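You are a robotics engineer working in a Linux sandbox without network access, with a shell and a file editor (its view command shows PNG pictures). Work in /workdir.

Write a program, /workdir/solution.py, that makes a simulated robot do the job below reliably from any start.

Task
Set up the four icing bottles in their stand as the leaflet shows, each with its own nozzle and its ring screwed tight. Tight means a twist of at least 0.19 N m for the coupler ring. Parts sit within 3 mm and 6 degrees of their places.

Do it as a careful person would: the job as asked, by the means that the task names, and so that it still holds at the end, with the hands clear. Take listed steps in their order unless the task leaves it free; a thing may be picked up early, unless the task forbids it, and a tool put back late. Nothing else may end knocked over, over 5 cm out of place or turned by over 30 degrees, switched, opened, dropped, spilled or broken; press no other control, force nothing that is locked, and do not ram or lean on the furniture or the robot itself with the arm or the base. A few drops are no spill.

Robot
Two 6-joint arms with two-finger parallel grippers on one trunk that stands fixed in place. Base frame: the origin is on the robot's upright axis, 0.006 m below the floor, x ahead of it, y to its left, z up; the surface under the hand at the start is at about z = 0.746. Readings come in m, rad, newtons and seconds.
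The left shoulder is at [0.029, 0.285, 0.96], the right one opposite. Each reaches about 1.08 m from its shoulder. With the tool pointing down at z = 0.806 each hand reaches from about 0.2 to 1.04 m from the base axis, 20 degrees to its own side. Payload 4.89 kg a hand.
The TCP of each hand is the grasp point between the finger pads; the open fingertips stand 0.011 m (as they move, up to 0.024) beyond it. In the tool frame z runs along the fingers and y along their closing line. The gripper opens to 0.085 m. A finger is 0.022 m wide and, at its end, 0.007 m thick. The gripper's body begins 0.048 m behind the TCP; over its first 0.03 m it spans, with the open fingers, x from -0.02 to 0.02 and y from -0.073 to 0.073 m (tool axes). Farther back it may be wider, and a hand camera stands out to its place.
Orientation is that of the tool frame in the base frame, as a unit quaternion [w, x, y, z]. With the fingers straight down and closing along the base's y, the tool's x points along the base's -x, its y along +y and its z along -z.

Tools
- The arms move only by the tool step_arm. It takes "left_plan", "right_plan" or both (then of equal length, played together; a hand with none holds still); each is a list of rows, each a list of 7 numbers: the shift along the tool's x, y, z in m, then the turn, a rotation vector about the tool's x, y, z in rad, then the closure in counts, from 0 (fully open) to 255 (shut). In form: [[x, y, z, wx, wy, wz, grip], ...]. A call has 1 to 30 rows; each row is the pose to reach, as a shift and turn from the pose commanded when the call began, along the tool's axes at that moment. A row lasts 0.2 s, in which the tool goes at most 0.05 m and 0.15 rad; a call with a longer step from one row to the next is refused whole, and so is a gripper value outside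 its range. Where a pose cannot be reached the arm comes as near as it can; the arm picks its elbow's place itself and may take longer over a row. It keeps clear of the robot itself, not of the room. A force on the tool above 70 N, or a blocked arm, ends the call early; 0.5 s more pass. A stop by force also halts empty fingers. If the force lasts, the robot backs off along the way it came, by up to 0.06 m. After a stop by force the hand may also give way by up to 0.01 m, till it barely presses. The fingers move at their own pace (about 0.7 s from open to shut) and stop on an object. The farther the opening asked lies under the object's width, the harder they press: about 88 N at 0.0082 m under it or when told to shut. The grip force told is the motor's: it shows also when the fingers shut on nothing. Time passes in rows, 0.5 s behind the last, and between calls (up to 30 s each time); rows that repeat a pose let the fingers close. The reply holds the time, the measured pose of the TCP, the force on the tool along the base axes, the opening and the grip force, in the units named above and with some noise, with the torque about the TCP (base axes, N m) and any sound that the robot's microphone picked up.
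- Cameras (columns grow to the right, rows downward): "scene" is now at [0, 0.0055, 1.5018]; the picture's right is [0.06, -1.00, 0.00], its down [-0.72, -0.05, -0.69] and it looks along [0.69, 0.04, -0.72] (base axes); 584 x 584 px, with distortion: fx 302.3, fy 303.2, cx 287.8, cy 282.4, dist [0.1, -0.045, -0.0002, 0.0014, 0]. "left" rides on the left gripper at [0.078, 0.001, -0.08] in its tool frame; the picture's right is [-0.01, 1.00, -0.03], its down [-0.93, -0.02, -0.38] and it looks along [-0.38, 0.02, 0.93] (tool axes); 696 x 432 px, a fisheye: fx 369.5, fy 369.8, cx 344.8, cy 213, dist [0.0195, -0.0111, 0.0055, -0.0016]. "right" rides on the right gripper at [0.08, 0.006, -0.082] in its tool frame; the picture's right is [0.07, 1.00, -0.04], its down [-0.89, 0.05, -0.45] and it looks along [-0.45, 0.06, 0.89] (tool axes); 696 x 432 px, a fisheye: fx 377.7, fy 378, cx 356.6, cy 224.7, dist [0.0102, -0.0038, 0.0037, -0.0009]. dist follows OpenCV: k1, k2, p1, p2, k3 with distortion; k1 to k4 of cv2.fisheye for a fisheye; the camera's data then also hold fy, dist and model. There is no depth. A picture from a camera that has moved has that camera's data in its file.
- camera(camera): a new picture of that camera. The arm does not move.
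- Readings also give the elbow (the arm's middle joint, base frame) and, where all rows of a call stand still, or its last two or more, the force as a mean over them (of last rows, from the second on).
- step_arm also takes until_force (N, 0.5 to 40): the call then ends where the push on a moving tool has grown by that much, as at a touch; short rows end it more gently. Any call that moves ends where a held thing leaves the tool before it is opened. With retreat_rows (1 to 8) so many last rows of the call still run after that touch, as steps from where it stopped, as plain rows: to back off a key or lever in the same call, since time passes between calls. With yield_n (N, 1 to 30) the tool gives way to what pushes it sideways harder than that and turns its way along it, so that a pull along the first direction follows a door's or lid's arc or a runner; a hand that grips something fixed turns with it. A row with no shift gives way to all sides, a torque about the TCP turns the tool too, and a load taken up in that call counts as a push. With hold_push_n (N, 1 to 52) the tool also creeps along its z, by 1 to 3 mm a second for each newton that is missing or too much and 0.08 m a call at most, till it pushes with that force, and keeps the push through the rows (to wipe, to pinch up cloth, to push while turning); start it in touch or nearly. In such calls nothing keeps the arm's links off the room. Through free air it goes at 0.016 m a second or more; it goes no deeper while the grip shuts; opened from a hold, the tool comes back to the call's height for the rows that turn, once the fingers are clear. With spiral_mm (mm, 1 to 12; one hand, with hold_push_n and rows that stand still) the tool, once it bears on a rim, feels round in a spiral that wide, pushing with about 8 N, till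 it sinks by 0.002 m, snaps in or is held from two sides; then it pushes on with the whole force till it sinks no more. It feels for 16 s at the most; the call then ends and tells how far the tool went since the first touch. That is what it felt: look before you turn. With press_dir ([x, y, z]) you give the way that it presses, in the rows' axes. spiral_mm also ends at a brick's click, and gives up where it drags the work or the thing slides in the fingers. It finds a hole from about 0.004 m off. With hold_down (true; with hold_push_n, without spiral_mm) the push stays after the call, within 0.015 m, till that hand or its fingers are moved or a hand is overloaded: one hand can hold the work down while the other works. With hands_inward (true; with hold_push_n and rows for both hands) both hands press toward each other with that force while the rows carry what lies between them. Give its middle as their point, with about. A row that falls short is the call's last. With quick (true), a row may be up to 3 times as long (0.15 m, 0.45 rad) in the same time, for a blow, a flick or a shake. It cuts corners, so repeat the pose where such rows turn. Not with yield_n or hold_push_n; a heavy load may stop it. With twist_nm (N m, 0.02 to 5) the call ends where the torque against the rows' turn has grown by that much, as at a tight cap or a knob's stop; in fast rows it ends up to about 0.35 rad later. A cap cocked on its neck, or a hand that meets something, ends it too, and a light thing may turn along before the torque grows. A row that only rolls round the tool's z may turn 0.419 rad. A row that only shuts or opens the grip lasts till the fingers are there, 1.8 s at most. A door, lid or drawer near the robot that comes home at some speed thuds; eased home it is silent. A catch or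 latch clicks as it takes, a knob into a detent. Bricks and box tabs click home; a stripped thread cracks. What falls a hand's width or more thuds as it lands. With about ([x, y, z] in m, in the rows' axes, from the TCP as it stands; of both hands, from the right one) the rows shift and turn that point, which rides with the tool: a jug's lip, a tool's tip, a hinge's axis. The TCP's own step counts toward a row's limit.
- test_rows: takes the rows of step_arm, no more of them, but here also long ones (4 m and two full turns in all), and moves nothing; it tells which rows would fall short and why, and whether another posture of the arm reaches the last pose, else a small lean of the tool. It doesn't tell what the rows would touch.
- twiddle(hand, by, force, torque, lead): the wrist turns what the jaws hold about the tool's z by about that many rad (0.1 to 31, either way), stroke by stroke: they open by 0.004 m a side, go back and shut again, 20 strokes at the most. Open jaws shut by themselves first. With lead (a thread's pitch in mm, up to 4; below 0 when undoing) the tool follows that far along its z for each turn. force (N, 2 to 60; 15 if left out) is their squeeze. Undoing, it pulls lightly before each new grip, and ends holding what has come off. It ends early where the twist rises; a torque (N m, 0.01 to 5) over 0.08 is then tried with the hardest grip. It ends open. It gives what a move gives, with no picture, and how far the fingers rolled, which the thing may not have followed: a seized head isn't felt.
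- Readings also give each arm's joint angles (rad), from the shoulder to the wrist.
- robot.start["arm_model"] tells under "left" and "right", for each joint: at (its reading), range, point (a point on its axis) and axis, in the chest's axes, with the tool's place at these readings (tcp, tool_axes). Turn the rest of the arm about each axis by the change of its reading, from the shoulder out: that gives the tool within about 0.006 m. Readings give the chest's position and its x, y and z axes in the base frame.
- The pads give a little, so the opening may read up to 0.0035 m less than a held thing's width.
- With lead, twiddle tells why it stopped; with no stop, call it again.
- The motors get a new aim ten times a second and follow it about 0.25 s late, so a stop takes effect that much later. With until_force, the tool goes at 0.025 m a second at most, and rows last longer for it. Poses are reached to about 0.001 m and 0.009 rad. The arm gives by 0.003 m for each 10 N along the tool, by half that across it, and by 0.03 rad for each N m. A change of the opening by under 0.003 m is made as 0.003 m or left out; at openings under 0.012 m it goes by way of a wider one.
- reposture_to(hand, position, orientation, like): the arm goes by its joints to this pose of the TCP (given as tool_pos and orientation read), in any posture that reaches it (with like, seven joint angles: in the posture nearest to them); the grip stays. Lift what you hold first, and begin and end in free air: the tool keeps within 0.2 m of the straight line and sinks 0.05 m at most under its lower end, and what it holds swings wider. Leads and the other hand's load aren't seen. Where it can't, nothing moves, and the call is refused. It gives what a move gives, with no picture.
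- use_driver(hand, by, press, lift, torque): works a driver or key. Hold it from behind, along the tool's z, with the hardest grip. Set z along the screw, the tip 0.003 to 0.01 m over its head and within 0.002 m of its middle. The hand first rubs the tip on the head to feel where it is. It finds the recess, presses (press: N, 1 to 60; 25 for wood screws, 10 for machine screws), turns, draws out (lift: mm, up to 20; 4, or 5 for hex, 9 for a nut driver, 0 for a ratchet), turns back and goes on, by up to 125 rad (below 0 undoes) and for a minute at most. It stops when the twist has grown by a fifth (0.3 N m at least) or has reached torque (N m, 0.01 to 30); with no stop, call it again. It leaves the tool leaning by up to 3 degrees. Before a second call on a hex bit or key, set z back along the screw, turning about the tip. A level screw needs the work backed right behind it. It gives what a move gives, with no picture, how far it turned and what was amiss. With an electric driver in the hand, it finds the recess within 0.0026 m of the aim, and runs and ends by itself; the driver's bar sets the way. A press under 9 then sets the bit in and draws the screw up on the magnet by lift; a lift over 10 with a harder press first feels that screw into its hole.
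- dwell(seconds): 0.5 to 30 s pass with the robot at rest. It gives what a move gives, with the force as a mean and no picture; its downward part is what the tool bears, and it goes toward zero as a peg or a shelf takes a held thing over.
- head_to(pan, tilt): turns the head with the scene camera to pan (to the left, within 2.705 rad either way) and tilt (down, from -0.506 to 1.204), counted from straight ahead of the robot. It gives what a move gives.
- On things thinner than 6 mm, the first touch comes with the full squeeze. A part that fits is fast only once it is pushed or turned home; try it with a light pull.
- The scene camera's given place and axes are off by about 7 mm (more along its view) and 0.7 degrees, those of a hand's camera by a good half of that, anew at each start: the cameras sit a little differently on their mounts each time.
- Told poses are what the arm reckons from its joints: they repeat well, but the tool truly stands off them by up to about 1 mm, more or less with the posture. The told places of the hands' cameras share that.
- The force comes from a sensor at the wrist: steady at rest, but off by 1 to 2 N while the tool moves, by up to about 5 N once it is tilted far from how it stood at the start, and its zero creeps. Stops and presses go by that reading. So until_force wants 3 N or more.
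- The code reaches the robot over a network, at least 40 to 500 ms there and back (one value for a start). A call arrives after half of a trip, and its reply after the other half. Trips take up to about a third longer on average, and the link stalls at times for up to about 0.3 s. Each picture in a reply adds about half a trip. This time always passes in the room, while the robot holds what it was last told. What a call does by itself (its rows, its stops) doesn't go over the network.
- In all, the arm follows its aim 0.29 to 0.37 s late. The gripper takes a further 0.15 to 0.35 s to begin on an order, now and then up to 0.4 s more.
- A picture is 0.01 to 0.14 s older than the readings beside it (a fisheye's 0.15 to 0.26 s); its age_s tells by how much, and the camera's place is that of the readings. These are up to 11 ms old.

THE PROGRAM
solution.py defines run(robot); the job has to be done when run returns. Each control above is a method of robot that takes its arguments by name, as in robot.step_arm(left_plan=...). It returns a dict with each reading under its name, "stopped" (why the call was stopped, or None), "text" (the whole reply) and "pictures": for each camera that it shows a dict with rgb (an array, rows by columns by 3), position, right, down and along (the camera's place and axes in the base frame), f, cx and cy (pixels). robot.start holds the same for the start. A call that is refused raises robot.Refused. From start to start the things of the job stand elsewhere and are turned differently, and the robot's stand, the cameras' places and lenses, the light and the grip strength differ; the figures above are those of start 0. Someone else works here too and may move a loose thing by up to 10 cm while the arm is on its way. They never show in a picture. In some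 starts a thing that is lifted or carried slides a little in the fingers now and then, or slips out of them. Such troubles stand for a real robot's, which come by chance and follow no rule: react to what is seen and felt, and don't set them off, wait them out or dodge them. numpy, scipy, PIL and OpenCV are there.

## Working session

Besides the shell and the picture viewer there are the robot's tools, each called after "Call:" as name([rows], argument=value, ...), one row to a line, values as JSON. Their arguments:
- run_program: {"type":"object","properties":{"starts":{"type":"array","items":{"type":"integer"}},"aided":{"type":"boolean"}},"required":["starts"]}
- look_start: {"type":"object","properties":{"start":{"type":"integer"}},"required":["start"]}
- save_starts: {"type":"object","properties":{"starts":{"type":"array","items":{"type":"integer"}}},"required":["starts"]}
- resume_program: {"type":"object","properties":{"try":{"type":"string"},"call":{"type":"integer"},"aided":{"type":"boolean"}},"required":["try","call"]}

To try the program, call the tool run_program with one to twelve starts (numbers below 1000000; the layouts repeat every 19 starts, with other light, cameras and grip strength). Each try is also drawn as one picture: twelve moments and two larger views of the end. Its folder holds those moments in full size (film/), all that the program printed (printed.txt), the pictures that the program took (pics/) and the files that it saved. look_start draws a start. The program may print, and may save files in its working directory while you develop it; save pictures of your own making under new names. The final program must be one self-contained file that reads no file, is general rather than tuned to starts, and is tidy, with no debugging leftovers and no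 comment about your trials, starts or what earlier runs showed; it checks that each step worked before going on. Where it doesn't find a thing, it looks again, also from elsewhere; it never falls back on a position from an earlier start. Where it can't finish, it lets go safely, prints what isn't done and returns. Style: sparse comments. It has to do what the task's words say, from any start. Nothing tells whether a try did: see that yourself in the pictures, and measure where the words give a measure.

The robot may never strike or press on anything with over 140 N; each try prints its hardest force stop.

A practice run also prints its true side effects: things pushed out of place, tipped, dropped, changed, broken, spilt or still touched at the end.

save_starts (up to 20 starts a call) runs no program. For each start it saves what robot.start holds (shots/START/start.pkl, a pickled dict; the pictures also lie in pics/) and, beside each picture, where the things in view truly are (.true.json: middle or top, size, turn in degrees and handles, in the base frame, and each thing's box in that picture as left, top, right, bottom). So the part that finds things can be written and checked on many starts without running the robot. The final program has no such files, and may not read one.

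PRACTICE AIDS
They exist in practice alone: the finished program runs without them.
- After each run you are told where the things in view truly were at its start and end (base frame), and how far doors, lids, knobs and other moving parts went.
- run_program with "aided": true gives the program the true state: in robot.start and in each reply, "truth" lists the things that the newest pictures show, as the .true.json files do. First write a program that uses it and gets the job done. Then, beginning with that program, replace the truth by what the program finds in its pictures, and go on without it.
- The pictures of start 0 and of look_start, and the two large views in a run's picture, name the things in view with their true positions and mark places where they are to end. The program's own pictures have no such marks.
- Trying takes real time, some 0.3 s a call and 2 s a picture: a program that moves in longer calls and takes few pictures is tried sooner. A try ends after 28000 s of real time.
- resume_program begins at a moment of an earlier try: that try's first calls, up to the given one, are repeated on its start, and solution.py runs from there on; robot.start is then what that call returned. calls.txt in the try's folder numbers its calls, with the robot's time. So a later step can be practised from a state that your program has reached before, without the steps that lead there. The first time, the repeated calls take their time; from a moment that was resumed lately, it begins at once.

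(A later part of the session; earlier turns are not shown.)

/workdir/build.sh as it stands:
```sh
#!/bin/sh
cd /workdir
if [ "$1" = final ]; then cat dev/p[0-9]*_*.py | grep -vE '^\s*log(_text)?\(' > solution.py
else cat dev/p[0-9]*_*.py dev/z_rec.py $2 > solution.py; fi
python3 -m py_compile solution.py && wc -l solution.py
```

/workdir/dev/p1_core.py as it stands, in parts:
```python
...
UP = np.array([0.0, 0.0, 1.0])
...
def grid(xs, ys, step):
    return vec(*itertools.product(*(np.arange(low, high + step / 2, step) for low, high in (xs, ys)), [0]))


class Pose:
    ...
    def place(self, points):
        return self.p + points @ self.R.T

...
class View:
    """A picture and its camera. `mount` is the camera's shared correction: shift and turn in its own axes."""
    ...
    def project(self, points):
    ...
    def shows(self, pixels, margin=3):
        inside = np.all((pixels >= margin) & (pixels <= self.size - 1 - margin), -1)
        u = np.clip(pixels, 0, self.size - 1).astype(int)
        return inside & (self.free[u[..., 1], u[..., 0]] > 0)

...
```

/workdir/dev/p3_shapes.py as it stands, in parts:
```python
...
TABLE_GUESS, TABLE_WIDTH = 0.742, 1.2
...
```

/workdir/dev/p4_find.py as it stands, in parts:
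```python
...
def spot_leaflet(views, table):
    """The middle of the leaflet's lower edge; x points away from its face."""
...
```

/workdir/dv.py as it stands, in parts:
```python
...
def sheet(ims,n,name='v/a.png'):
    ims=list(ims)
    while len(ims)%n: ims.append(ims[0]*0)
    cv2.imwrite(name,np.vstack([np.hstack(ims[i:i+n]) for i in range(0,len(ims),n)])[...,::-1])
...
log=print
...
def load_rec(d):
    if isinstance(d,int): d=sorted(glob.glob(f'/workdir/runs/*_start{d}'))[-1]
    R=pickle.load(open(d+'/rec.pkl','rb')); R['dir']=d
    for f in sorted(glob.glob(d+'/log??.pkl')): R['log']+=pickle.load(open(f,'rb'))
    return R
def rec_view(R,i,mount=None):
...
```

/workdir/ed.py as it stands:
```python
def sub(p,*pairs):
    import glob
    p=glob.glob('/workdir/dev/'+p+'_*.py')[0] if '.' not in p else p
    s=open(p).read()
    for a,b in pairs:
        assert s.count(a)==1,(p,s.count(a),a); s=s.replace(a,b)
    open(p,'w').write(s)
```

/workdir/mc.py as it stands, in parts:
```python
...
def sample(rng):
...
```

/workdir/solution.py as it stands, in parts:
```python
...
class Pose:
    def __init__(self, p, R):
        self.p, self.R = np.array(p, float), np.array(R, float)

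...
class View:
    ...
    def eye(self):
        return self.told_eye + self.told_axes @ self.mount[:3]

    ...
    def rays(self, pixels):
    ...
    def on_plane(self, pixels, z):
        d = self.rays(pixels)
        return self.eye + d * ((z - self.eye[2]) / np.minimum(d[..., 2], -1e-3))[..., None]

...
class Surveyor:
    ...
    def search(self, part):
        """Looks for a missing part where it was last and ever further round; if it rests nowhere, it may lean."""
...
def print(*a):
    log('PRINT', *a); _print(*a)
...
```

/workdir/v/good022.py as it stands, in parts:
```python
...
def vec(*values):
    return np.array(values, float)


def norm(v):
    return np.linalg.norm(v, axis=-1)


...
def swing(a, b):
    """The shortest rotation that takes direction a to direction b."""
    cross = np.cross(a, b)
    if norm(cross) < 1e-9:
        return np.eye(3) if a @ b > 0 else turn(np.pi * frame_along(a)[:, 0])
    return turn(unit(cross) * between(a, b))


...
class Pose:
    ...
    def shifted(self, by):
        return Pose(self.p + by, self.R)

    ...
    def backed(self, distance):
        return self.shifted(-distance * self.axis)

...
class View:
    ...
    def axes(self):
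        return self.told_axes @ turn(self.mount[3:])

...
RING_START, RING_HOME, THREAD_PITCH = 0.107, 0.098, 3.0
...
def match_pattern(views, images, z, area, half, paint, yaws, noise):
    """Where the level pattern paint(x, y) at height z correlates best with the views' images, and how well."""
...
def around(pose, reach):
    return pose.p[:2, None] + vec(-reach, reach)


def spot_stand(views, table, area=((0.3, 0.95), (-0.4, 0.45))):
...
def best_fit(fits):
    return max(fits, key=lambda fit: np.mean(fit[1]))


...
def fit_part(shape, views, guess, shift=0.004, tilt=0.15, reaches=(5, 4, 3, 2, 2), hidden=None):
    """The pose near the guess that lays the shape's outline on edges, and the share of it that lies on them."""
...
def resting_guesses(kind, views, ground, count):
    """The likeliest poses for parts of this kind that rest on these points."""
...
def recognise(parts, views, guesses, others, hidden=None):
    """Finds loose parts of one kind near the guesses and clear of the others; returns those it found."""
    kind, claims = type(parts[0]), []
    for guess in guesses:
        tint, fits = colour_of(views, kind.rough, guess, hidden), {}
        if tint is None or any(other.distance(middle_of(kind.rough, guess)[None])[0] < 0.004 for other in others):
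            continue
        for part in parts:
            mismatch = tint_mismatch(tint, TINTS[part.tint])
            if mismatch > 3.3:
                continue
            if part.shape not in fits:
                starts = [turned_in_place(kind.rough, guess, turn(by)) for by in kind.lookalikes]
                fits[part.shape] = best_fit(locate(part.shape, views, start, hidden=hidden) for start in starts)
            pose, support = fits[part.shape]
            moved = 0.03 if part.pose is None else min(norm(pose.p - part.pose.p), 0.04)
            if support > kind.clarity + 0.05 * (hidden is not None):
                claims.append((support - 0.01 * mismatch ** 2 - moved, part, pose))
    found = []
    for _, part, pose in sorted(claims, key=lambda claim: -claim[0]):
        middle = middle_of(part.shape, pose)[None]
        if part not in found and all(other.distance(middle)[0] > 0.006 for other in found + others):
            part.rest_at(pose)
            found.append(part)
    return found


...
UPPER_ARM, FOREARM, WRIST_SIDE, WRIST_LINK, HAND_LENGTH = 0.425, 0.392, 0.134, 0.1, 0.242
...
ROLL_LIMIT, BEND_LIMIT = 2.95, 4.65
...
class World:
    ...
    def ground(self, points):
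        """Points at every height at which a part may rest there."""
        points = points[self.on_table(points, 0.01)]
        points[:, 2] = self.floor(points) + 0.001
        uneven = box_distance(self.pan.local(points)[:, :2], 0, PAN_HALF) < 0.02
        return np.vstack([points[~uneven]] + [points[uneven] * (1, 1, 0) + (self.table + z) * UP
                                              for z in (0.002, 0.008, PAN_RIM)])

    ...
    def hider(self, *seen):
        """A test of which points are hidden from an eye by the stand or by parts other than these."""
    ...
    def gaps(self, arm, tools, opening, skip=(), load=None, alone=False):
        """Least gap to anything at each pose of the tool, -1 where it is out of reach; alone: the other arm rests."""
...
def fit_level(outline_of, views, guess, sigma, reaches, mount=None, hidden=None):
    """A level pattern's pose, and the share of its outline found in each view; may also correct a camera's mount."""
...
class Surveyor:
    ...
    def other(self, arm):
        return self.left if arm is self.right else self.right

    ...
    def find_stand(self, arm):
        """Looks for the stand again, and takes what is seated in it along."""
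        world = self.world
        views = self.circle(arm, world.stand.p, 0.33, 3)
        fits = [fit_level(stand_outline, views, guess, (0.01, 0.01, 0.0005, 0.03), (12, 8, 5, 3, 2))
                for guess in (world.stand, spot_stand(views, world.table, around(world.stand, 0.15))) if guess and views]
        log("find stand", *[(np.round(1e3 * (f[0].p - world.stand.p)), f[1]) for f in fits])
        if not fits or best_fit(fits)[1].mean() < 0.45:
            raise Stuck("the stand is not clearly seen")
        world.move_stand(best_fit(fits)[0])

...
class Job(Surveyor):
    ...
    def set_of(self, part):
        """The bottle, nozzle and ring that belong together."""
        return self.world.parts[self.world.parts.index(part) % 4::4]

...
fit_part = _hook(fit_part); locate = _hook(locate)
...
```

```bash
cd /workdir; cat mc.py
```

```text
from fake import *
seed=int(sys.argv[1]); N=int(sys.argv[2]); rng=np.random.default_rng(seed); res=Counter()
def sample(rng):
  while True:
    n=rng.choice(DATA); f,j,w=make(n); k=rng.integers(12); part=w.parts[k]
    for p in w.parts[:k]: p.pose=j.seat_of(p); p.seated=True
    for a in j.arms: r=w.rest(a); f.st[a.side+'_tool_pos']=j.link.state[a.side+'_tool_pos']=r.p
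    s=rng.uniform(0,.2) if rng.random()<.6 else rng.uniform(0,1)
    at=part.middle+s*(j.seat_of(part).p-part.middle)+rng.normal(0,.035,3)
    tilt={Bottle:90,Nozzle:102,Ring:rng.choice([0,180])}[type(part)]
    R=Rotation.from_euler('ZYZ',[rng.uniform(0,360),tilt,rng.choice([0,0,45])],degrees=True).as_matrix()
    pts=np.vstack([part.shape.surface,(part.shape.surface[12:]+part.shape.surface[:-12])/2]) if k>3 else part.shape.surface*(.87,.87,1)
    for z in np.arange(.08,0,-.0005):
        pose=Pose([*at[:2],w.table+z],R).backed(part.shape.height/2)
        if w.distance(pose.place(pts),(part,)).min()<(.0003 if k>3 else .003): break
    P=pose.place(pts); gap=(P[:,2]-w.floor(P)).min(); mid=middle_of(part.shape,pose)
    if gap>.004 or z>.079 or mid[2]-w.floor(mid[None])[0]>part.shape.radius+.008: continue
    part.pose=pose; return n,f,j,w,part
if __name__=='__main__':
  for i in range(N):
    n,f,j,w,part=sample(np.random.default_rng(seed*1000+i)); t0=time.time()
    seat=j.seat_of(part); step = 90 if isinstance(part, Bottle) else 15
    r='direct' if plan_move(w, part, [seat.spun(a) for a in np.radians(np.arange(0, 360, step))], j.busy) else 'relay' if plan_relay(w,part,j.busy) else 'NONE'
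    res[type(part).__name__,r]+=1
    if r=='NONE':
        near=min((p for p in w.parts if p is not part),key=lambda p:p.distance(part.middle[None])[0])
        print(seed*1000+i,n,part,'pan',w.pan.local(part.middle).round(3),'stand',w.stand.local(part.middle).round(3),'near',near,near.seated,near.distance(part.middle[None]).round(3),'%.0fs'%(time.time()-t0),flush=True)
  print(sorted(res.items()))
```

```bash
cd /workdir && (timeout 560 python3 -u mc.py 71 70 > v/mc71.txt 2>&1 & timeout 560 python3 -u mc.py 72 70 > v/mc72.txt 2>&1; wait); cat v/mc71.txt v/mc72.txt
```

```text
71021 56 the gold nozzle pan [-0.257 -0.027 -0.005] stand [-0.045  0.063 -0.031] near the green bottle True [0.029] 20s
71042 41 the blue bottle pan [-0.741 -0.094  0.007] stand [ 0.416 -0.199 -0.019] near the green bottle False [0.045] 3s
71049 43 the blue bottle pan [-0.649  0.143  0.007] stand [-0.298  0.202 -0.019] near the pink bottle False [0.026] 3s
[(('Bottle', 'NONE'), 2), (('Bottle', 'direct'), 16), (('Bottle', 'relay'), 8), (('Nozzle', 'NONE'), 1), (('Nozzle', 'direct'), 15), (('Nozzle', 'relay'), 6), (('Ring', 'direct'), 12), (('Ring', 'relay'), 10)]
72022 45 the black nozzle pan [-0.283 -0.008 -0.006] stand [ 0.055 -0.069 -0.032] near the pink bottle True [0.061] 18s
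72035 2 the silver nozzle pan [ 0.133  0.078 -0.005] stand [ 0.499  0.015 -0.031] near the black nozzle False [0.042] 10s
[(('Bottle', 'direct'), 16), (('Bottle', 'relay'), 8), (('Nozzle', 'NONE'), 2), (('Nozzle', 'direct'), 22), (('Nozzle', 'relay'), 5), (('Ring', 'direct'), 5), (('Ring', 'relay'), 12)]
```

```bash
cd /workdir && ./build.sh final && cat > lint.py <<'E'
import ast,re,collections
src=open('solution.py').read(); t=ast.parse(src)
words=collections.Counter(re.findall(r'[A-Za-z_]\w*',re.sub(r'""".*?"""|#.*?$','',src,flags=re.S|re.M)))
for n in ast.walk(t):
    if isinstance(n,(ast.FunctionDef,ast.ClassDef)) and words[n.name]<2: print('unused def',n.name)
    if isinstance(n,ast.FunctionDef):
        st={x.id for x in ast.walk(n) if isinstance(x,ast.Name) and isinstance(x.ctx,ast.Store)}|{a.arg for a in n.args.args}
        ld={x.id for x in ast.walk(n) if isinstance(x,ast.Name) and isinstance(x.ctx,ast.Load)}
        for v in st-ld-{'_','self'}: print('unused var',n.name,v)
        if n.end_lineno-n.lineno>36: print('long fn',n.name,n.end_lineno-n.lineno)
        # defaults never overridden
    if isinstance(n,ast.Name) and isinstance(n.ctx,ast.Store) and words[n.id]<2: print('unused name',n.id)
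    if isinstance(n,ast.Attribute) and isinstance(n.ctx,ast.Store) and not any(isinstance(m,ast.Attribute) and m.attr==n.attr and isinstance(m.ctx,ast.Load) for m in ast.walk(t)): print('unused attr',n.attr)
    if isinstance(n,ast.alias) and words[(n.asname or n.name)]<2: print('unused import',n.name)
calls=collections.defaultdict(list)
for n in ast.walk(t):
    if isinstance(n,ast.Call): calls[getattr(n.func,'id',getattr(n.func,'attr',None))].append(n)
for c in [t]+[x for x in t.body if isinstance(x,ast.ClassDef)]:
  for n in c.body:
    if isinstance(n,ast.FunctionDef) and n.args.defaults:
        args=[a.arg for a in n.args.args if a.arg!='self']; name=c.name if n.name=='__init__' else n.name
        for i,a in list(enumerate(args))[-len(n.args.defaults):]:
            if not any(len(k.args)>i or any(w.arg in (a,None) for w in k.keywords) for k in calls[name]): print('default never overridden',name,a)
print('max line',max(map(len,src.split('\n'))),'>125:',[i+1 for i,l in enumerate(src.split('\n')) if len(l)>125])
print([l for l in src.split('\n') if re.search(r'\blog(_text)?\(',l) and 'np.log' not in l])
E
python3 lint.py
```

```text
1916 solution.py
unused def run
unused import linear_sum_assignment
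unused def __matmul__
unused def on_plane
long fn outline 40
unused def __str__
default never overridden fit_edges faint
default never overridden Lathe sign
default never overridden Lathe count
max line 132 >125: [206, 528, 635, 1297, 1325, 1545, 1677, 1787, 1814]
[]
```

Call:
save_starts(starts=[1001,20002,300003,999999,4567,87654])

```text
shots/1001: start.pkl, pics/000_scene.true.json, pics/000_right.true.json, pics/000_left.true.json
shots/20002: start.pkl, pics/000_scene.true.json, pics/000_right.true.json, pics/000_left.true.json
shots/300003: start.pkl, pics/000_scene.true.json, pics/000_right.true.json, pics/000_left.true.json
shots/999999: start.pkl, pics/000_scene.true.json, pics/000_right.true.json, pics/000_left.true.json
shots/4567: start.pkl, pics/000_scene.true.json, pics/000_right.true.json, pics/000_left.true.json
shots/87654: start.pkl, pics/000_scene.true.json, pics/000_right.true.json, pics/000_left.true.json
```

```bash
cd /workdir && for n in 206 528 635 1297 1325 1545 1677 1787 1814; do sed -n ${n}p solution.py; done; awk 'length>120' solution.py | wc -l; grep -n "self.count\|self.sign\|faint" dev/p2* dev/p3*
```

```text
        maps = [cv2.GaussianBlur(cv2.dilate(clear * np.cos(angle - k * np.pi / 8) ** 8, spread), (0, 0), 1) for k in range(8)]
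        return np.clip(image - np.median(np.r_[view.sample(ground, image)[view.shows(ground)], 0]), -0.2, 0.3).astype(np.float32)
    starts = [guess] + [Pose(middles[scores[:, k].argmax()] - axes[k] * shape.height / 2, swing(guess.axis, axes[k]) @ guess.R)
        unlike = [np.abs(np.abs(failed.R.T @ tool.R) - np.eye(3)).max() / 0.4 + norm(failed.p - tool.p) / 0.15 for tool in tools]
        options += [(least + more, extra + more, grasp, arm, picks, places, slack) for slack, more in ((0.013, 0), (0.007, 1.2))]
                certain += recognise(loose, views, resting_guesses(kind, views, world.ground(patch), len(loose) + 6), certain)
            if (1 - share) * norm(askew) < 0.12 and self.world.gaps(arm, [tool], arm.opening, self.set_of(arm.load))[0] > -0.001:
        loose = [other for other in self.world.parts if other.known and not other.seated and norm(other.middle - part.middle) < 0.1]
            reply = self.link.call("twiddle", hand=arm.side, by=float(angle - np.sign(angle) * rolled), force=10, torque=0.08,
22
dev/p2_fit.py:32:def fit_edges(outlines, start, sigma, reaches, hidden=None, faint=8.0):
dev/p2_fit.py:46:            weights.append(ok * np.clip(strength / faint - 0.25, 0, 1) ** 2)
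dev/p2_fit.py:58:    support = [(((np.abs(offset) < 1.2) & (strength > faint / 2) & ok).sum(), ok.sum()) for _, ok, offset, strength in seen]
dev/p3_shapes.py:41:        self.sign, self.count = sign, count
dev/p3_shapes.py:90:            a = np.linspace(0, 2 * np.pi, self.count if radius > 0.0085 else self.count // 2, endpoint=False)
dev/p3_shapes.py:99:                parts.append((points, tangents * np.where(above, 1, -1)[:, None], self.sign, below != above))
dev/p3_shapes.py:109:                    parts.append((points, np.tile(tangent, (len(s), 1)), self.sign, np.full(len(s), abs(cos) < 0.98)))
```

```bash
cd /workdir && python3 - <<'E'
from dv import *
ims=[]
for s in [0,1001, 20002, 300003, 999999, 4567, 87654]:
    st=pickle.load(open(f'shots/{s}/start.pkl','rb')); v=View(st['pictures']['scene'],np.zeros(6))
    L=spot_leaflet([v],TABLE_GUESS)
    if L is None: print(s,'none'); continue
    u,w=np.meshgrid(np.linspace(.22,-.22,560),np.linspace(.31,0,380))
    P=L.place(np.stack([w*.437,u,w*.899],-1)); im=v.sample(v.project(P),v.rgb); ims.append(im)
for s in (150,157):
    R=load_rec(s); i=[i for i,l in enumerate(R['log']) if l[0]=='camera' and l[1]['camera']=='scene'][-1]; v=rec_view(R,i)
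    L=spot_leaflet([v],TABLE_GUESS); P=L.place(np.stack([w*.437,u,w*.899],-1)); ims.append(v.sample(v.project(P),v.rgb))
sheet(ims,3,'v/leaf.png')
E
```

```text
(no output)
```

View /workdir/v/leaf.png

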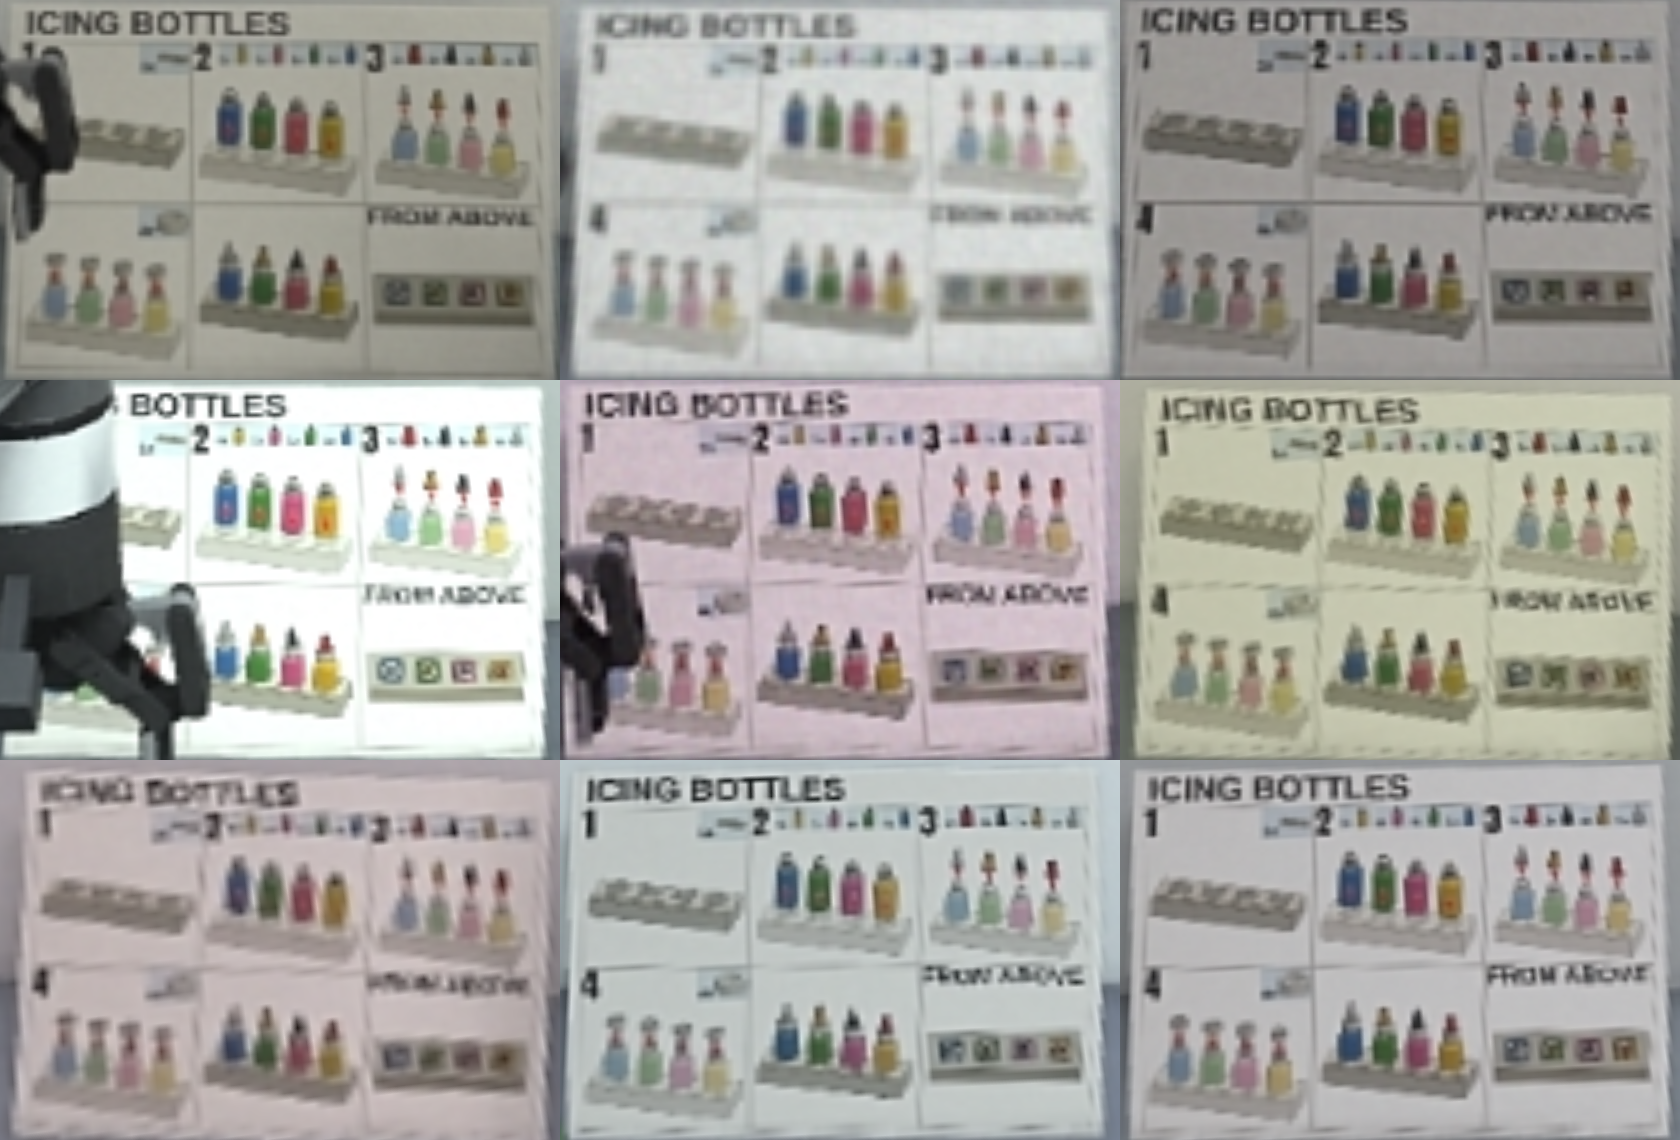

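```bash
cd /workdir && python3 - <<'E'
from ed import sub
sub('p1',('from scipy.optimize import linear_sum_assignment\n',''),
('''    def on_plane(self, pixels, z):
        d = self.rays(pixels)
        return self.eye + d * ((z - self.eye[2]) / np.minimum(d[..., 2], -1e-3))[..., None]

''',''),
('''        maps = [cv2.GaussianBlur(cv2.dilate(clear * np.cos(angle - k * np.pi / 8) ** 8, spread), (0, 0), 1) for k in range(8)]
''','''        maps = [cv2.GaussianBlur(cv2.dilate(clear * np.cos(angle - k * np.pi / 8) ** 8, spread), (0, 0), 1)
                for k in range(8)]
'''))
sub('p2',(', hidden=None, faint=8.0):',', hidden=None):'),('strength / faint','strength / FAINT'),
('''    support = [(((np.abs(offset) < 1.2) & (strength > faint / 2) & ok).sum(), ok.sum()) for _, ok, offset, strength in seen]
''','''    support = [(((np.abs(offset) < 1.2) & (strength > FAINT / 2) & ok).sum(), ok.sum())
               for _, ok, offset, strength in seen]
'''),
('''where either may be.

def''','''where either may be.

FAINT = 8.0


def'''))
sub('p3',('marks=(), sign=0, count=40):','marks=()):'),('        self.sign, self.count = sign, count\n',''),
('self.count if radius > 0.0085 else self.count // 2','40 if radius > 0.0085 else 20'),
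('[:, None], self.sign, below','[:, None], 0, below'),('(len(s), 1)), self.sign, np.full','(len(s), 1)), 0, np.full'))
E
./build.sh final; awk 'length>120 {print NR": "$0}' solution.py
```

```text
1915 solution.py
483:     top = np.where(seen > 0, top / np.maximum(seen, 1), np.median((top / np.maximum(seen, 1))[seen[..., 0] > 0], axis=0))
527:         return np.clip(image - np.median(np.r_[view.sample(ground, image)[view.shows(ground)], 0]), -0.2, 0.3).astype(np.float32)
539:     score, pose = match_pattern(views, [np.log(view.image.min(-1) + 8) for view in views], table, [(0.7, 1.15), (-0.4, 0.4)],
634:     starts = [guess] + [Pose(middles[scores[:, k].argmax()] - axes[k] * shape.height / 2, swing(guess.axis, axes[k]) @ guess.R)
883:             (0.24, self.span, UPPER_ARM + FOREARM - 0.008), (-ROLL_LIMIT, self.roll, ROLL_LIMIT), (-1, bend, BEND_LIMIT),
1072:             found.append(layer[(gap > 0.4 * part.shape.radius) & (gap < np.hypot(part.shape.height / 2, part.shape.radius))])
1192:             need = np.minimum(0.022, np.minimum(ends[0] + 0.2 * norm(way - start.p), ends[1] + 0.2 * norm(way - goal.p)))
1296:         unlike = [np.abs(np.abs(failed.R.T @ tool.R) - np.eye(3)).max() / 0.4 + norm(failed.p - tool.p) / 0.15 for tool in tools]
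1324:         options += [(least + more, extra + more, grasp, arm, picks, places, slack) for slack, more in ((0.013, 0), (0.007, 1.2))]
1508:         pan, support = best_fit(fit_level(mat_outline, views, guess.shifted(by), (0.02, 0.02, 0.0001, 0.1), (8, 6, 4, 3, 2))
1518:                 for guess in (world.stand, spot_stand(views, world.table, around(world.stand, 0.15))) if guess and views]
1544:                 certain += recognise(loose, views, resting_guesses(kind, views, world.ground(patch), len(loose) + 6), certain)
1609:         return seat.shifted(isinstance(part, Ring) * np.clip(part.pose.p[2] - seat.p[2], RING_HOME - RING_START, 0) * UP)
1676:             if (1 - share) * norm(askew) < 0.12 and self.world.gaps(arm, [tool], arm.opening, self.set_of(arm.load))[0] > -0.001:
1717:         pose, support = locate(part.shape, views, guess, vec(0.014, 0.014, 0.016), 32, 0.05, hidden=self.world.hider(part))
1735:         pose, support = fit_part(part.shape, [view], self.seat_of(part), vec(0.003, 0.003, 0.0002), 0.05, (8, 6, 4, 3, 2),
1786:         loose = [other for other in self.world.parts if other.known and not other.seated and norm(other.middle - part.middle) < 0.1]
1813:             reply = self.link.call("twiddle", hand=arm.side, by=float(angle - np.sign(angle) * rolled), force=10, torque=0.08,
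1855:         ring.pose, support = locate(RING, [view], guess, vec(0, 0, 0.01), 0, shift=vec(0.0001, 0.0001, 0.005), tilt=0.03,
1904:         undone += [f"the ring of {bottle} is not tight" for bottle, ring in zip(self.bottles, self.rings) if not ring.done]
```

```bash
cd /workdir && cat > light.py <<'E'
from dv import *
import sys
def stats(st):
    out=[]
    for c in ('scene','left','right'):
        im=st['pictures'][c]['rgb'].astype(np.float32); v=View(st['pictures'][c],np.zeros(6))
        g=im.mean(-1); hi=np.percentile(im.reshape(-1,3),97,axis=0)
        noise=np.median(np.abs(g-cv2.medianBlur(g,3)))+np.median(np.abs(cv2.Laplacian(g,-1)))
        gr=lambda s:np.percentile(np.hypot(cv2.Sobel(cv2.GaussianBlur(g,(0,0),s),-1,1,0),cv2.Sobel(cv2.GaussianBlur(g,(0,0),s),-1,0,1)),99.7)
        P=v.project(grid((.4,.85),(-.45,.45),.01)+TABLE_GUESS*UP); tab=np.median(v.sample(P)[v.shows(P)],0)
        out+=[tab.mean(),np.log(tab[0]/tab[2]),np.log(tab[1]**2/tab[0]/tab[2])/2,noise,gr(.5)/gr(2.)]
    return np.array(out)
if __name__=='__main__':
    A={}
    for d in sorted(glob.glob('runs/019_*')+glob.glob('runs/02*')):
        try: A[d]=stats(pickle.load(open(d+'/rec.pkl','rb'))['start'])
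        except FileNotFoundError: pass
    M=np.array(list(A.values())); np.set_printoptions(precision=2)
    print(len(M)); print('min',M.min(0)); print('med',np.median(M,0)); print('max',M.max(0))
    for s in sys.argv[1:]:
        x=stats(pickle.load(open(f'shots/{s}/start.pkl','rb'))); z=(x-M.mean(0))/M.std(0)
        if np.abs(z).max()>2.1: print(s,z.round(1))
E
python3 light.py 1001 20002 300003 999999 4567 87654 $(seq 0 37)
```

```text
46
min [ 99.96  -0.19  -0.08   2.     1.95 115.52  -0.2   -0.08   1.67   1.65 127.4   -0.26  -0.08   1.67   1.66]
med [124.44  -0.08  -0.01   3.     2.22 154.29  -0.07   0.     2.67   1.94 157.26  -0.08  -0.01   3.     1.93]
max [170.78   0.04   0.07   6.     2.53 236.18   0.07   0.06   6.     2.24 209.63   0.09   0.07   6.33   2.33]
1001 [-0.4 -0.8  0.1  2.6 -1.1 -0.5  1.3 -0.6 -0.7  1.  -0.1 -0.1 -0.8  1.4 -0.2]
300003 [ 0.6 -1.5  1.  -0.6  1.1  0.4 -2.5  0.   0.2  0.1  0.   1.1  0.1  1.1 -0.4]
999999 [-1.3 -0.5 -1.8  2.4  1.3  0.9 -0.6  1.9 -0.7 -0.8  0.1 -3.9  1.2  0.6  0.8]
4567 [-1.   1.   2.1 -0.9 -0.2 -1.3  1.  -0.5 -0.   0.7 -1.4 -0.5  2.  -0.8  0.1]
1 [ 0.1  1.2  0.1  0.2 -0.8  0.1 -1.2 -0.3 -0.5 -1.   1.2  0.3  2.5  1.7 -0.1]
2 [ 0.5  0.9  2.2 -0.6 -1.1  1.4 -0.5 -0.6 -0.   0.7  0.3  2.5 -0.4  1.4 -0.1]
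3 [ 1.4  0.6 -1.7 -0.4 -2.   1.5  2.1 -0.3 -0.   2.5 -0.1  0.1 -0.5  2.   0.1]
4 [ 2.7  0.1  0.6 -0.4 -1.   0.1 -0.7 -1.  -1.   0.8  0.8 -0.4  2.   0.8  1.2]
6 [ 0.5  0.8 -0.8 -0.9  1.1  2.   1.1  1.2 -0.7  2.2  0.6  0.1 -0.1  0.6  0.5]
7 [-0.5 -0.3 -0.7  2.4 -1.   1.8  4.6 -1.2  0.7  0.4  0.5  1.  -0.9  0.8 -0.8]
8 [ 1.7 -1.1  0.8 -0.4 -0.9 -0.4  0.8  0.5 -1.   0.9  1.4  2.7  0.7 -0.6 -1.3]
9 [-0.6  0.4 -0.2  2.4 -0.6 -1.1  0.3 -0.6 -0.5 -0.2 -0.  -0.6 -0.1  0.8 -1.3]
10 [-0.9 -1.4  1.   0.7 -0.4 -0.4  1.5 -1.  -0.5 -1.6 -1.2  3.2 -1.1 -0.  -1.6]
12 [ 0.1 -0.5  1.7 -0.4  0.2  0.3 -0.8  0.3 -0.3  1.   1.2 -2.7  1.3 -0.8 -0.1]
15 [-0.3  0.2  0.4 -0.6  1.2 -1.4 -0.1 -0.7  0.9  0.7 -0.6  0.4  2.2 -1.1 -1.8]
16 [ 1.3 -1.4 -0.4  1.  -0.   1.  -0.1 -0.4 -0.   1.4  2.1 -0.6 -0.2  1.7  1.2]
19 [ 1.4  1.  -0.3  1.   0.4  0.5  1.5  1.1 -0.7  0.4  0.9  1.8 -0.4  2.2  0. ]
20 [ 1.3  1.   2.   2.4  0.7  2.6 -0.3 -0.4  1.8  1.4  1.9 -0.2  0.3 -0.8  0.1]
21 [ 0.2  0.2  0.1  2.4 -0.7 -0.1  0.6 -0.4 -0.5 -1.9 -0.  -1.   1.2  1.1  0.4]
24 [-1.7  1.6  2.2  1.3 -2.3 -1.4  1.3 -0.   0.7  2.1 -1.5 -1.1 -0.2 -0.6  1.4]
26 [ 1.3 -0.2 -0.3 -0.4  0.9  1.1  1.   0.  -1.   0.2 -0.1 -3.   0.2 -0.8  1.5]
28 [ 0.1  0.2 -0.8 -0.9  0.6  0.4  1.3 -0.8 -1.  -1.1  0.2 -0.1  0.7  2.2 -0.5]
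31 [-1.5  0.1  1.1 -0.6 -1.2 -1.1 -0.5  0.7 -0.7  1.6 -2.1  0.6  1.8  0.8  1.6]
32 [ 1.1 -0.4  0.2 -1.2  0.1  2.  -0.3  0.2 -0.3  2.2 -0.1 -0.5  1.1  2.5  2.4]
34 [ 0.8  3.6 -0.1 -0.4 -0.8  0.5  0.3  0.6 -1.  -0.1  2.   1.2  0.1  0.6  1.2]
36 [-0.4 -1.4 -0.7  0.5 -0.9 -0.5 -2.3  0.4  1.4  0.7 -0.2 -0.4 -0.3  1.1 -0.4]
```

```bash
cd /workdir && python3 - <<'E'
from ed import sub
sub('p4',('''    top = np.where(seen > 0, top / np.maximum(seen, 1), np.median((top / np.maximum(seen, 1))[seen[..., 0] > 0], axis=0))
''','''    top = top / np.maximum(seen, 1)
    top = np.where(seen > 0, top, np.median(top[seen[..., 0] > 0], axis=0))
'''),
('''        return np.clip(image - np.median(np.r_[view.sample(ground, image)[view.shows(ground)], 0]), -0.2, 0.3).astype(np.float32)
''','''        usual = np.median(np.r_[view.sample(ground, image)[view.shows(ground)], 0])
        return np.clip(image - usual, -0.2, 0.3).astype(np.float32)
'''),
('''    score, pose = match_pattern(views, [np.log(view.image.min(-1) + 8) for view in views], table, [(0.7, 1.15), (-0.4, 0.4)],
                                (0.04, 0.26), paint, np.radians(np.arange(-24, 25, 2)), 0.06)
''','''    whiteness = [np.log(view.image.min(-1) + 8) for view in views]
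    score, pose = match_pattern(views, whiteness, table, [(0.7, 1.15), (-0.4, 0.4)], (0.04, 0.26),
                                paint, np.radians(np.arange(-24, 25, 2)), 0.06)
'''))
sub('p5',('''    starts = [guess] + [Pose(middles[scores[:, k].argmax()] - axes[k] * shape.height / 2, swing(guess.axis, axes[k]) @ guess.R)
                        for k in np.argsort(-scores.max(0))[:3]]
    fits = [fit_part(shape, views, start, **options) for start in starts]
''','''    starts = [Pose(middles[scores[:, k].argmax()], swing(guess.axis, axes[k]) @ guess.R).backed(shape.height / 2)
              for k in np.argsort(-scores.max(0))[:3]]
    fits = [fit_part(shape, views, start, **options) for start in [guess] + starts]
'''))
sub('p6',('''            (0.24, self.span, UPPER_ARM + FOREARM - 0.008), (-ROLL_LIMIT, self.roll, ROLL_LIMIT), (-1, bend, BEND_LIMIT),
            (-1.2, arm.sign * self.lean, 0.97), (-1.75, self.pitch, 1.3), (0.2, centre @ out, np.inf))))
''','''            (0.24, self.span, UPPER_ARM + FOREARM - 0.008), (0.2, centre @ out, np.inf), (-1, bend, BEND_LIMIT),
            (-1.2, arm.sign * self.lean, 0.97), (-1.75, self.pitch, 1.3), (-ROLL_LIMIT, self.roll, ROLL_LIMIT))))
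'''))
sub('p7',('''        found = []
        for height in np.arange(0.006''','''        found, size = [], np.hypot(part.shape.height / 2, part.shape.radius)
        for height in np.arange(0.006'''),('(gap < np.hypot(part.shape.height / 2, part.shape.radius))','(gap < size)'),
('''            need = np.minimum(0.022, np.minimum(ends[0] + 0.2 * norm(way - start.p), ends[1] + 0.2 * norm(way - goal.p)))
            spare = (self.gaps(arm, rows + halves, opening, skip, load) - need).min()
''','''            need = np.minimum(ends[0] + 0.2 * norm(way - start.p), ends[1] + 0.2 * norm(way - goal.p))
            spare = (self.gaps(arm, rows + halves, opening, skip, load) - np.minimum(need, 0.022)).min()
'''))
sub('p8',('''        unlike = [np.abs(np.abs(failed.R.T @ tool.R) - np.eye(3)).max() / 0.4 + norm(failed.p - tool.p) / 0.15 for tool in tools]
''','''        unlike = [np.abs(np.abs(failed.R.T @ tool.R) - np.eye(3)).max() / 0.4 + norm(failed.p - tool.p) / 0.15
                  for tool in tools]
'''),('''        options += [(least + more, extra + more, grasp, arm, picks, places, slack) for slack, more in ((0.013, 0), (0.007, 1.2))]
''','''        options += [(least + more, extra + more, grasp, arm, picks, places, slack)
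                    for slack, more in ((0.013, 0), (0.007, 1.2))]
'''))
sub('p9',('''        pan, support = best_fit(fit_level(mat_outline, views, guess.shifted(by), (0.02, 0.02, 0.0001, 0.1), (8, 6, 4, 3, 2))
                                for guess in guesses for by in grid((-0.008, 0.008), (-0.008, 0.008), 0.008))
''','''        starts = [guess.shifted(by) for guess in guesses for by in grid((-0.008, 0.008), (-0.008, 0.008), 0.008)]
        pan, support = best_fit(fit_level(mat_outline, views, start, (0.02, 0.02, 0.0001, 0.1), (8, 6, 4, 3, 2))
                                for start in starts)
'''),
('''        fits = [fit_level(stand_outline, views, guess, (0.01, 0.01, 0.0005, 0.03), (12, 8, 5, 3, 2))
                for guess in (world.stand, spot_stand(views, world.table, around(world.stand, 0.15))) if guess and views]
''','''        guesses = world.stand, spot_stand(views, world.table, around(world.stand, 0.15))
        fits = [fit_level(stand_outline, views, guess, (0.01, 0.01, 0.0005, 0.03), (12, 8, 5, 3, 2))
                for guess in guesses if guess and views]
'''),
('''                certain += recognise(loose, views, resting_guesses(kind, views, world.ground(patch), len(loose) + 6), certain)
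''','''                guesses = resting_guesses(kind, views, world.ground(patch), len(loose) + 6)
                certain += recognise(loose, views, guesses, certain)
'''),
('''        return seat.shifted(isinstance(part, Ring) * np.clip(part.pose.p[2] - seat.p[2], RING_HOME - RING_START, 0) * UP)
''','''        lowest = RING_HOME - RING_START if isinstance(part, Ring) else 0
        return seat.shifted(np.clip(part.pose.p[2] - seat.p[2], lowest, 0) * UP)
'''),
('''            if (1 - share) * norm(askew) < 0.12 and self.world.gaps(arm, [tool], arm.opening, self.set_of(arm.load))[0] > -0.001:
''','''            gap = self.world.gaps(arm, [tool], arm.opening, self.set_of(arm.load))[0]
            if (1 - share) * norm(askew) < 0.12 and gap > -0.001:
'''),
('''vec(0.014, 0.014, 0.016), 32, 0.05, hidden=self.world.hider(part))
''','''vec(0.014, 0.014, 0.016), 32, 0.05,
                               hidden=self.world.hider(part))
'''),
('''vec(0.003, 0.003, 0.0002), 0.05, (8, 6, 4, 3, 2),
                                 self.world.hider(part))
''','''vec(0.003, 0.003, 0.0002), 0.05,
                                 (8, 6, 4, 3, 2), self.world.hider(part))
'''),
('''        loose = [other for other in self.world.parts if other.known and not other.seated and norm(other.middle - part.middle) < 0.1]
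''','''        loose = [other for other in self.world.parts
                 if other.known and not other.seated and norm(other.middle - part.middle) < 0.1]
'''),
('''by=float(angle - np.sign(angle) * rolled), force=10, torque=0.08,
                                   lead=''','''by=float(angle - np.sign(angle) * rolled),
                                   force=10, torque=0.08, lead='''),
('''shift=vec(0.0001, 0.0001, 0.005), tilt=0.03,
                                    hidden=''','''shift=vec(0.0001, 0.0001, 0.005),
                                    tilt=0.03, hidden='''),
('''        undone += [f"the ring of {bottle} is not tight" for bottle, ring in zip(self.bottles, self.rings) if not ring.done]
''','''        undone += [f"the ring of {self.set_of(ring)[0]} is not tight" for ring in self.rings if not ring.done]
'''))
E
./build.sh final; python3 lint.py; ./build.sh; timeout 400 python3 fake.py x 41 | tail -5
```

```text
1927 solution.py
unused def run
unused def __matmul__
long fn outline 40
unused def __str__
max line 120 >125: []
[]
2014 solution.py
41 (L3): l[t0 b-15 c1.3 z56] l[t0 b-15 c1.3 z56] l[t0 b-0 c0.8 z58] l[t0 b-0 c0.9 z58] l[t0 b15 c3.7 z6] r[t102 b90 c9.4 d5.6] r[t103 b90 c6.9 d5.6] r[t99 b90 c6.8 d5.6] r[t0 b-0 c2.7 z2]Tr1.2 r[t0 b-0 c2.8 z2]Tr1.2 r[t0 b-0 c2.9 z2]Tr1.3 r[t0 b15 c3.9 z9]Tr1.3 motion 306s cpu 39 plan 27
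```

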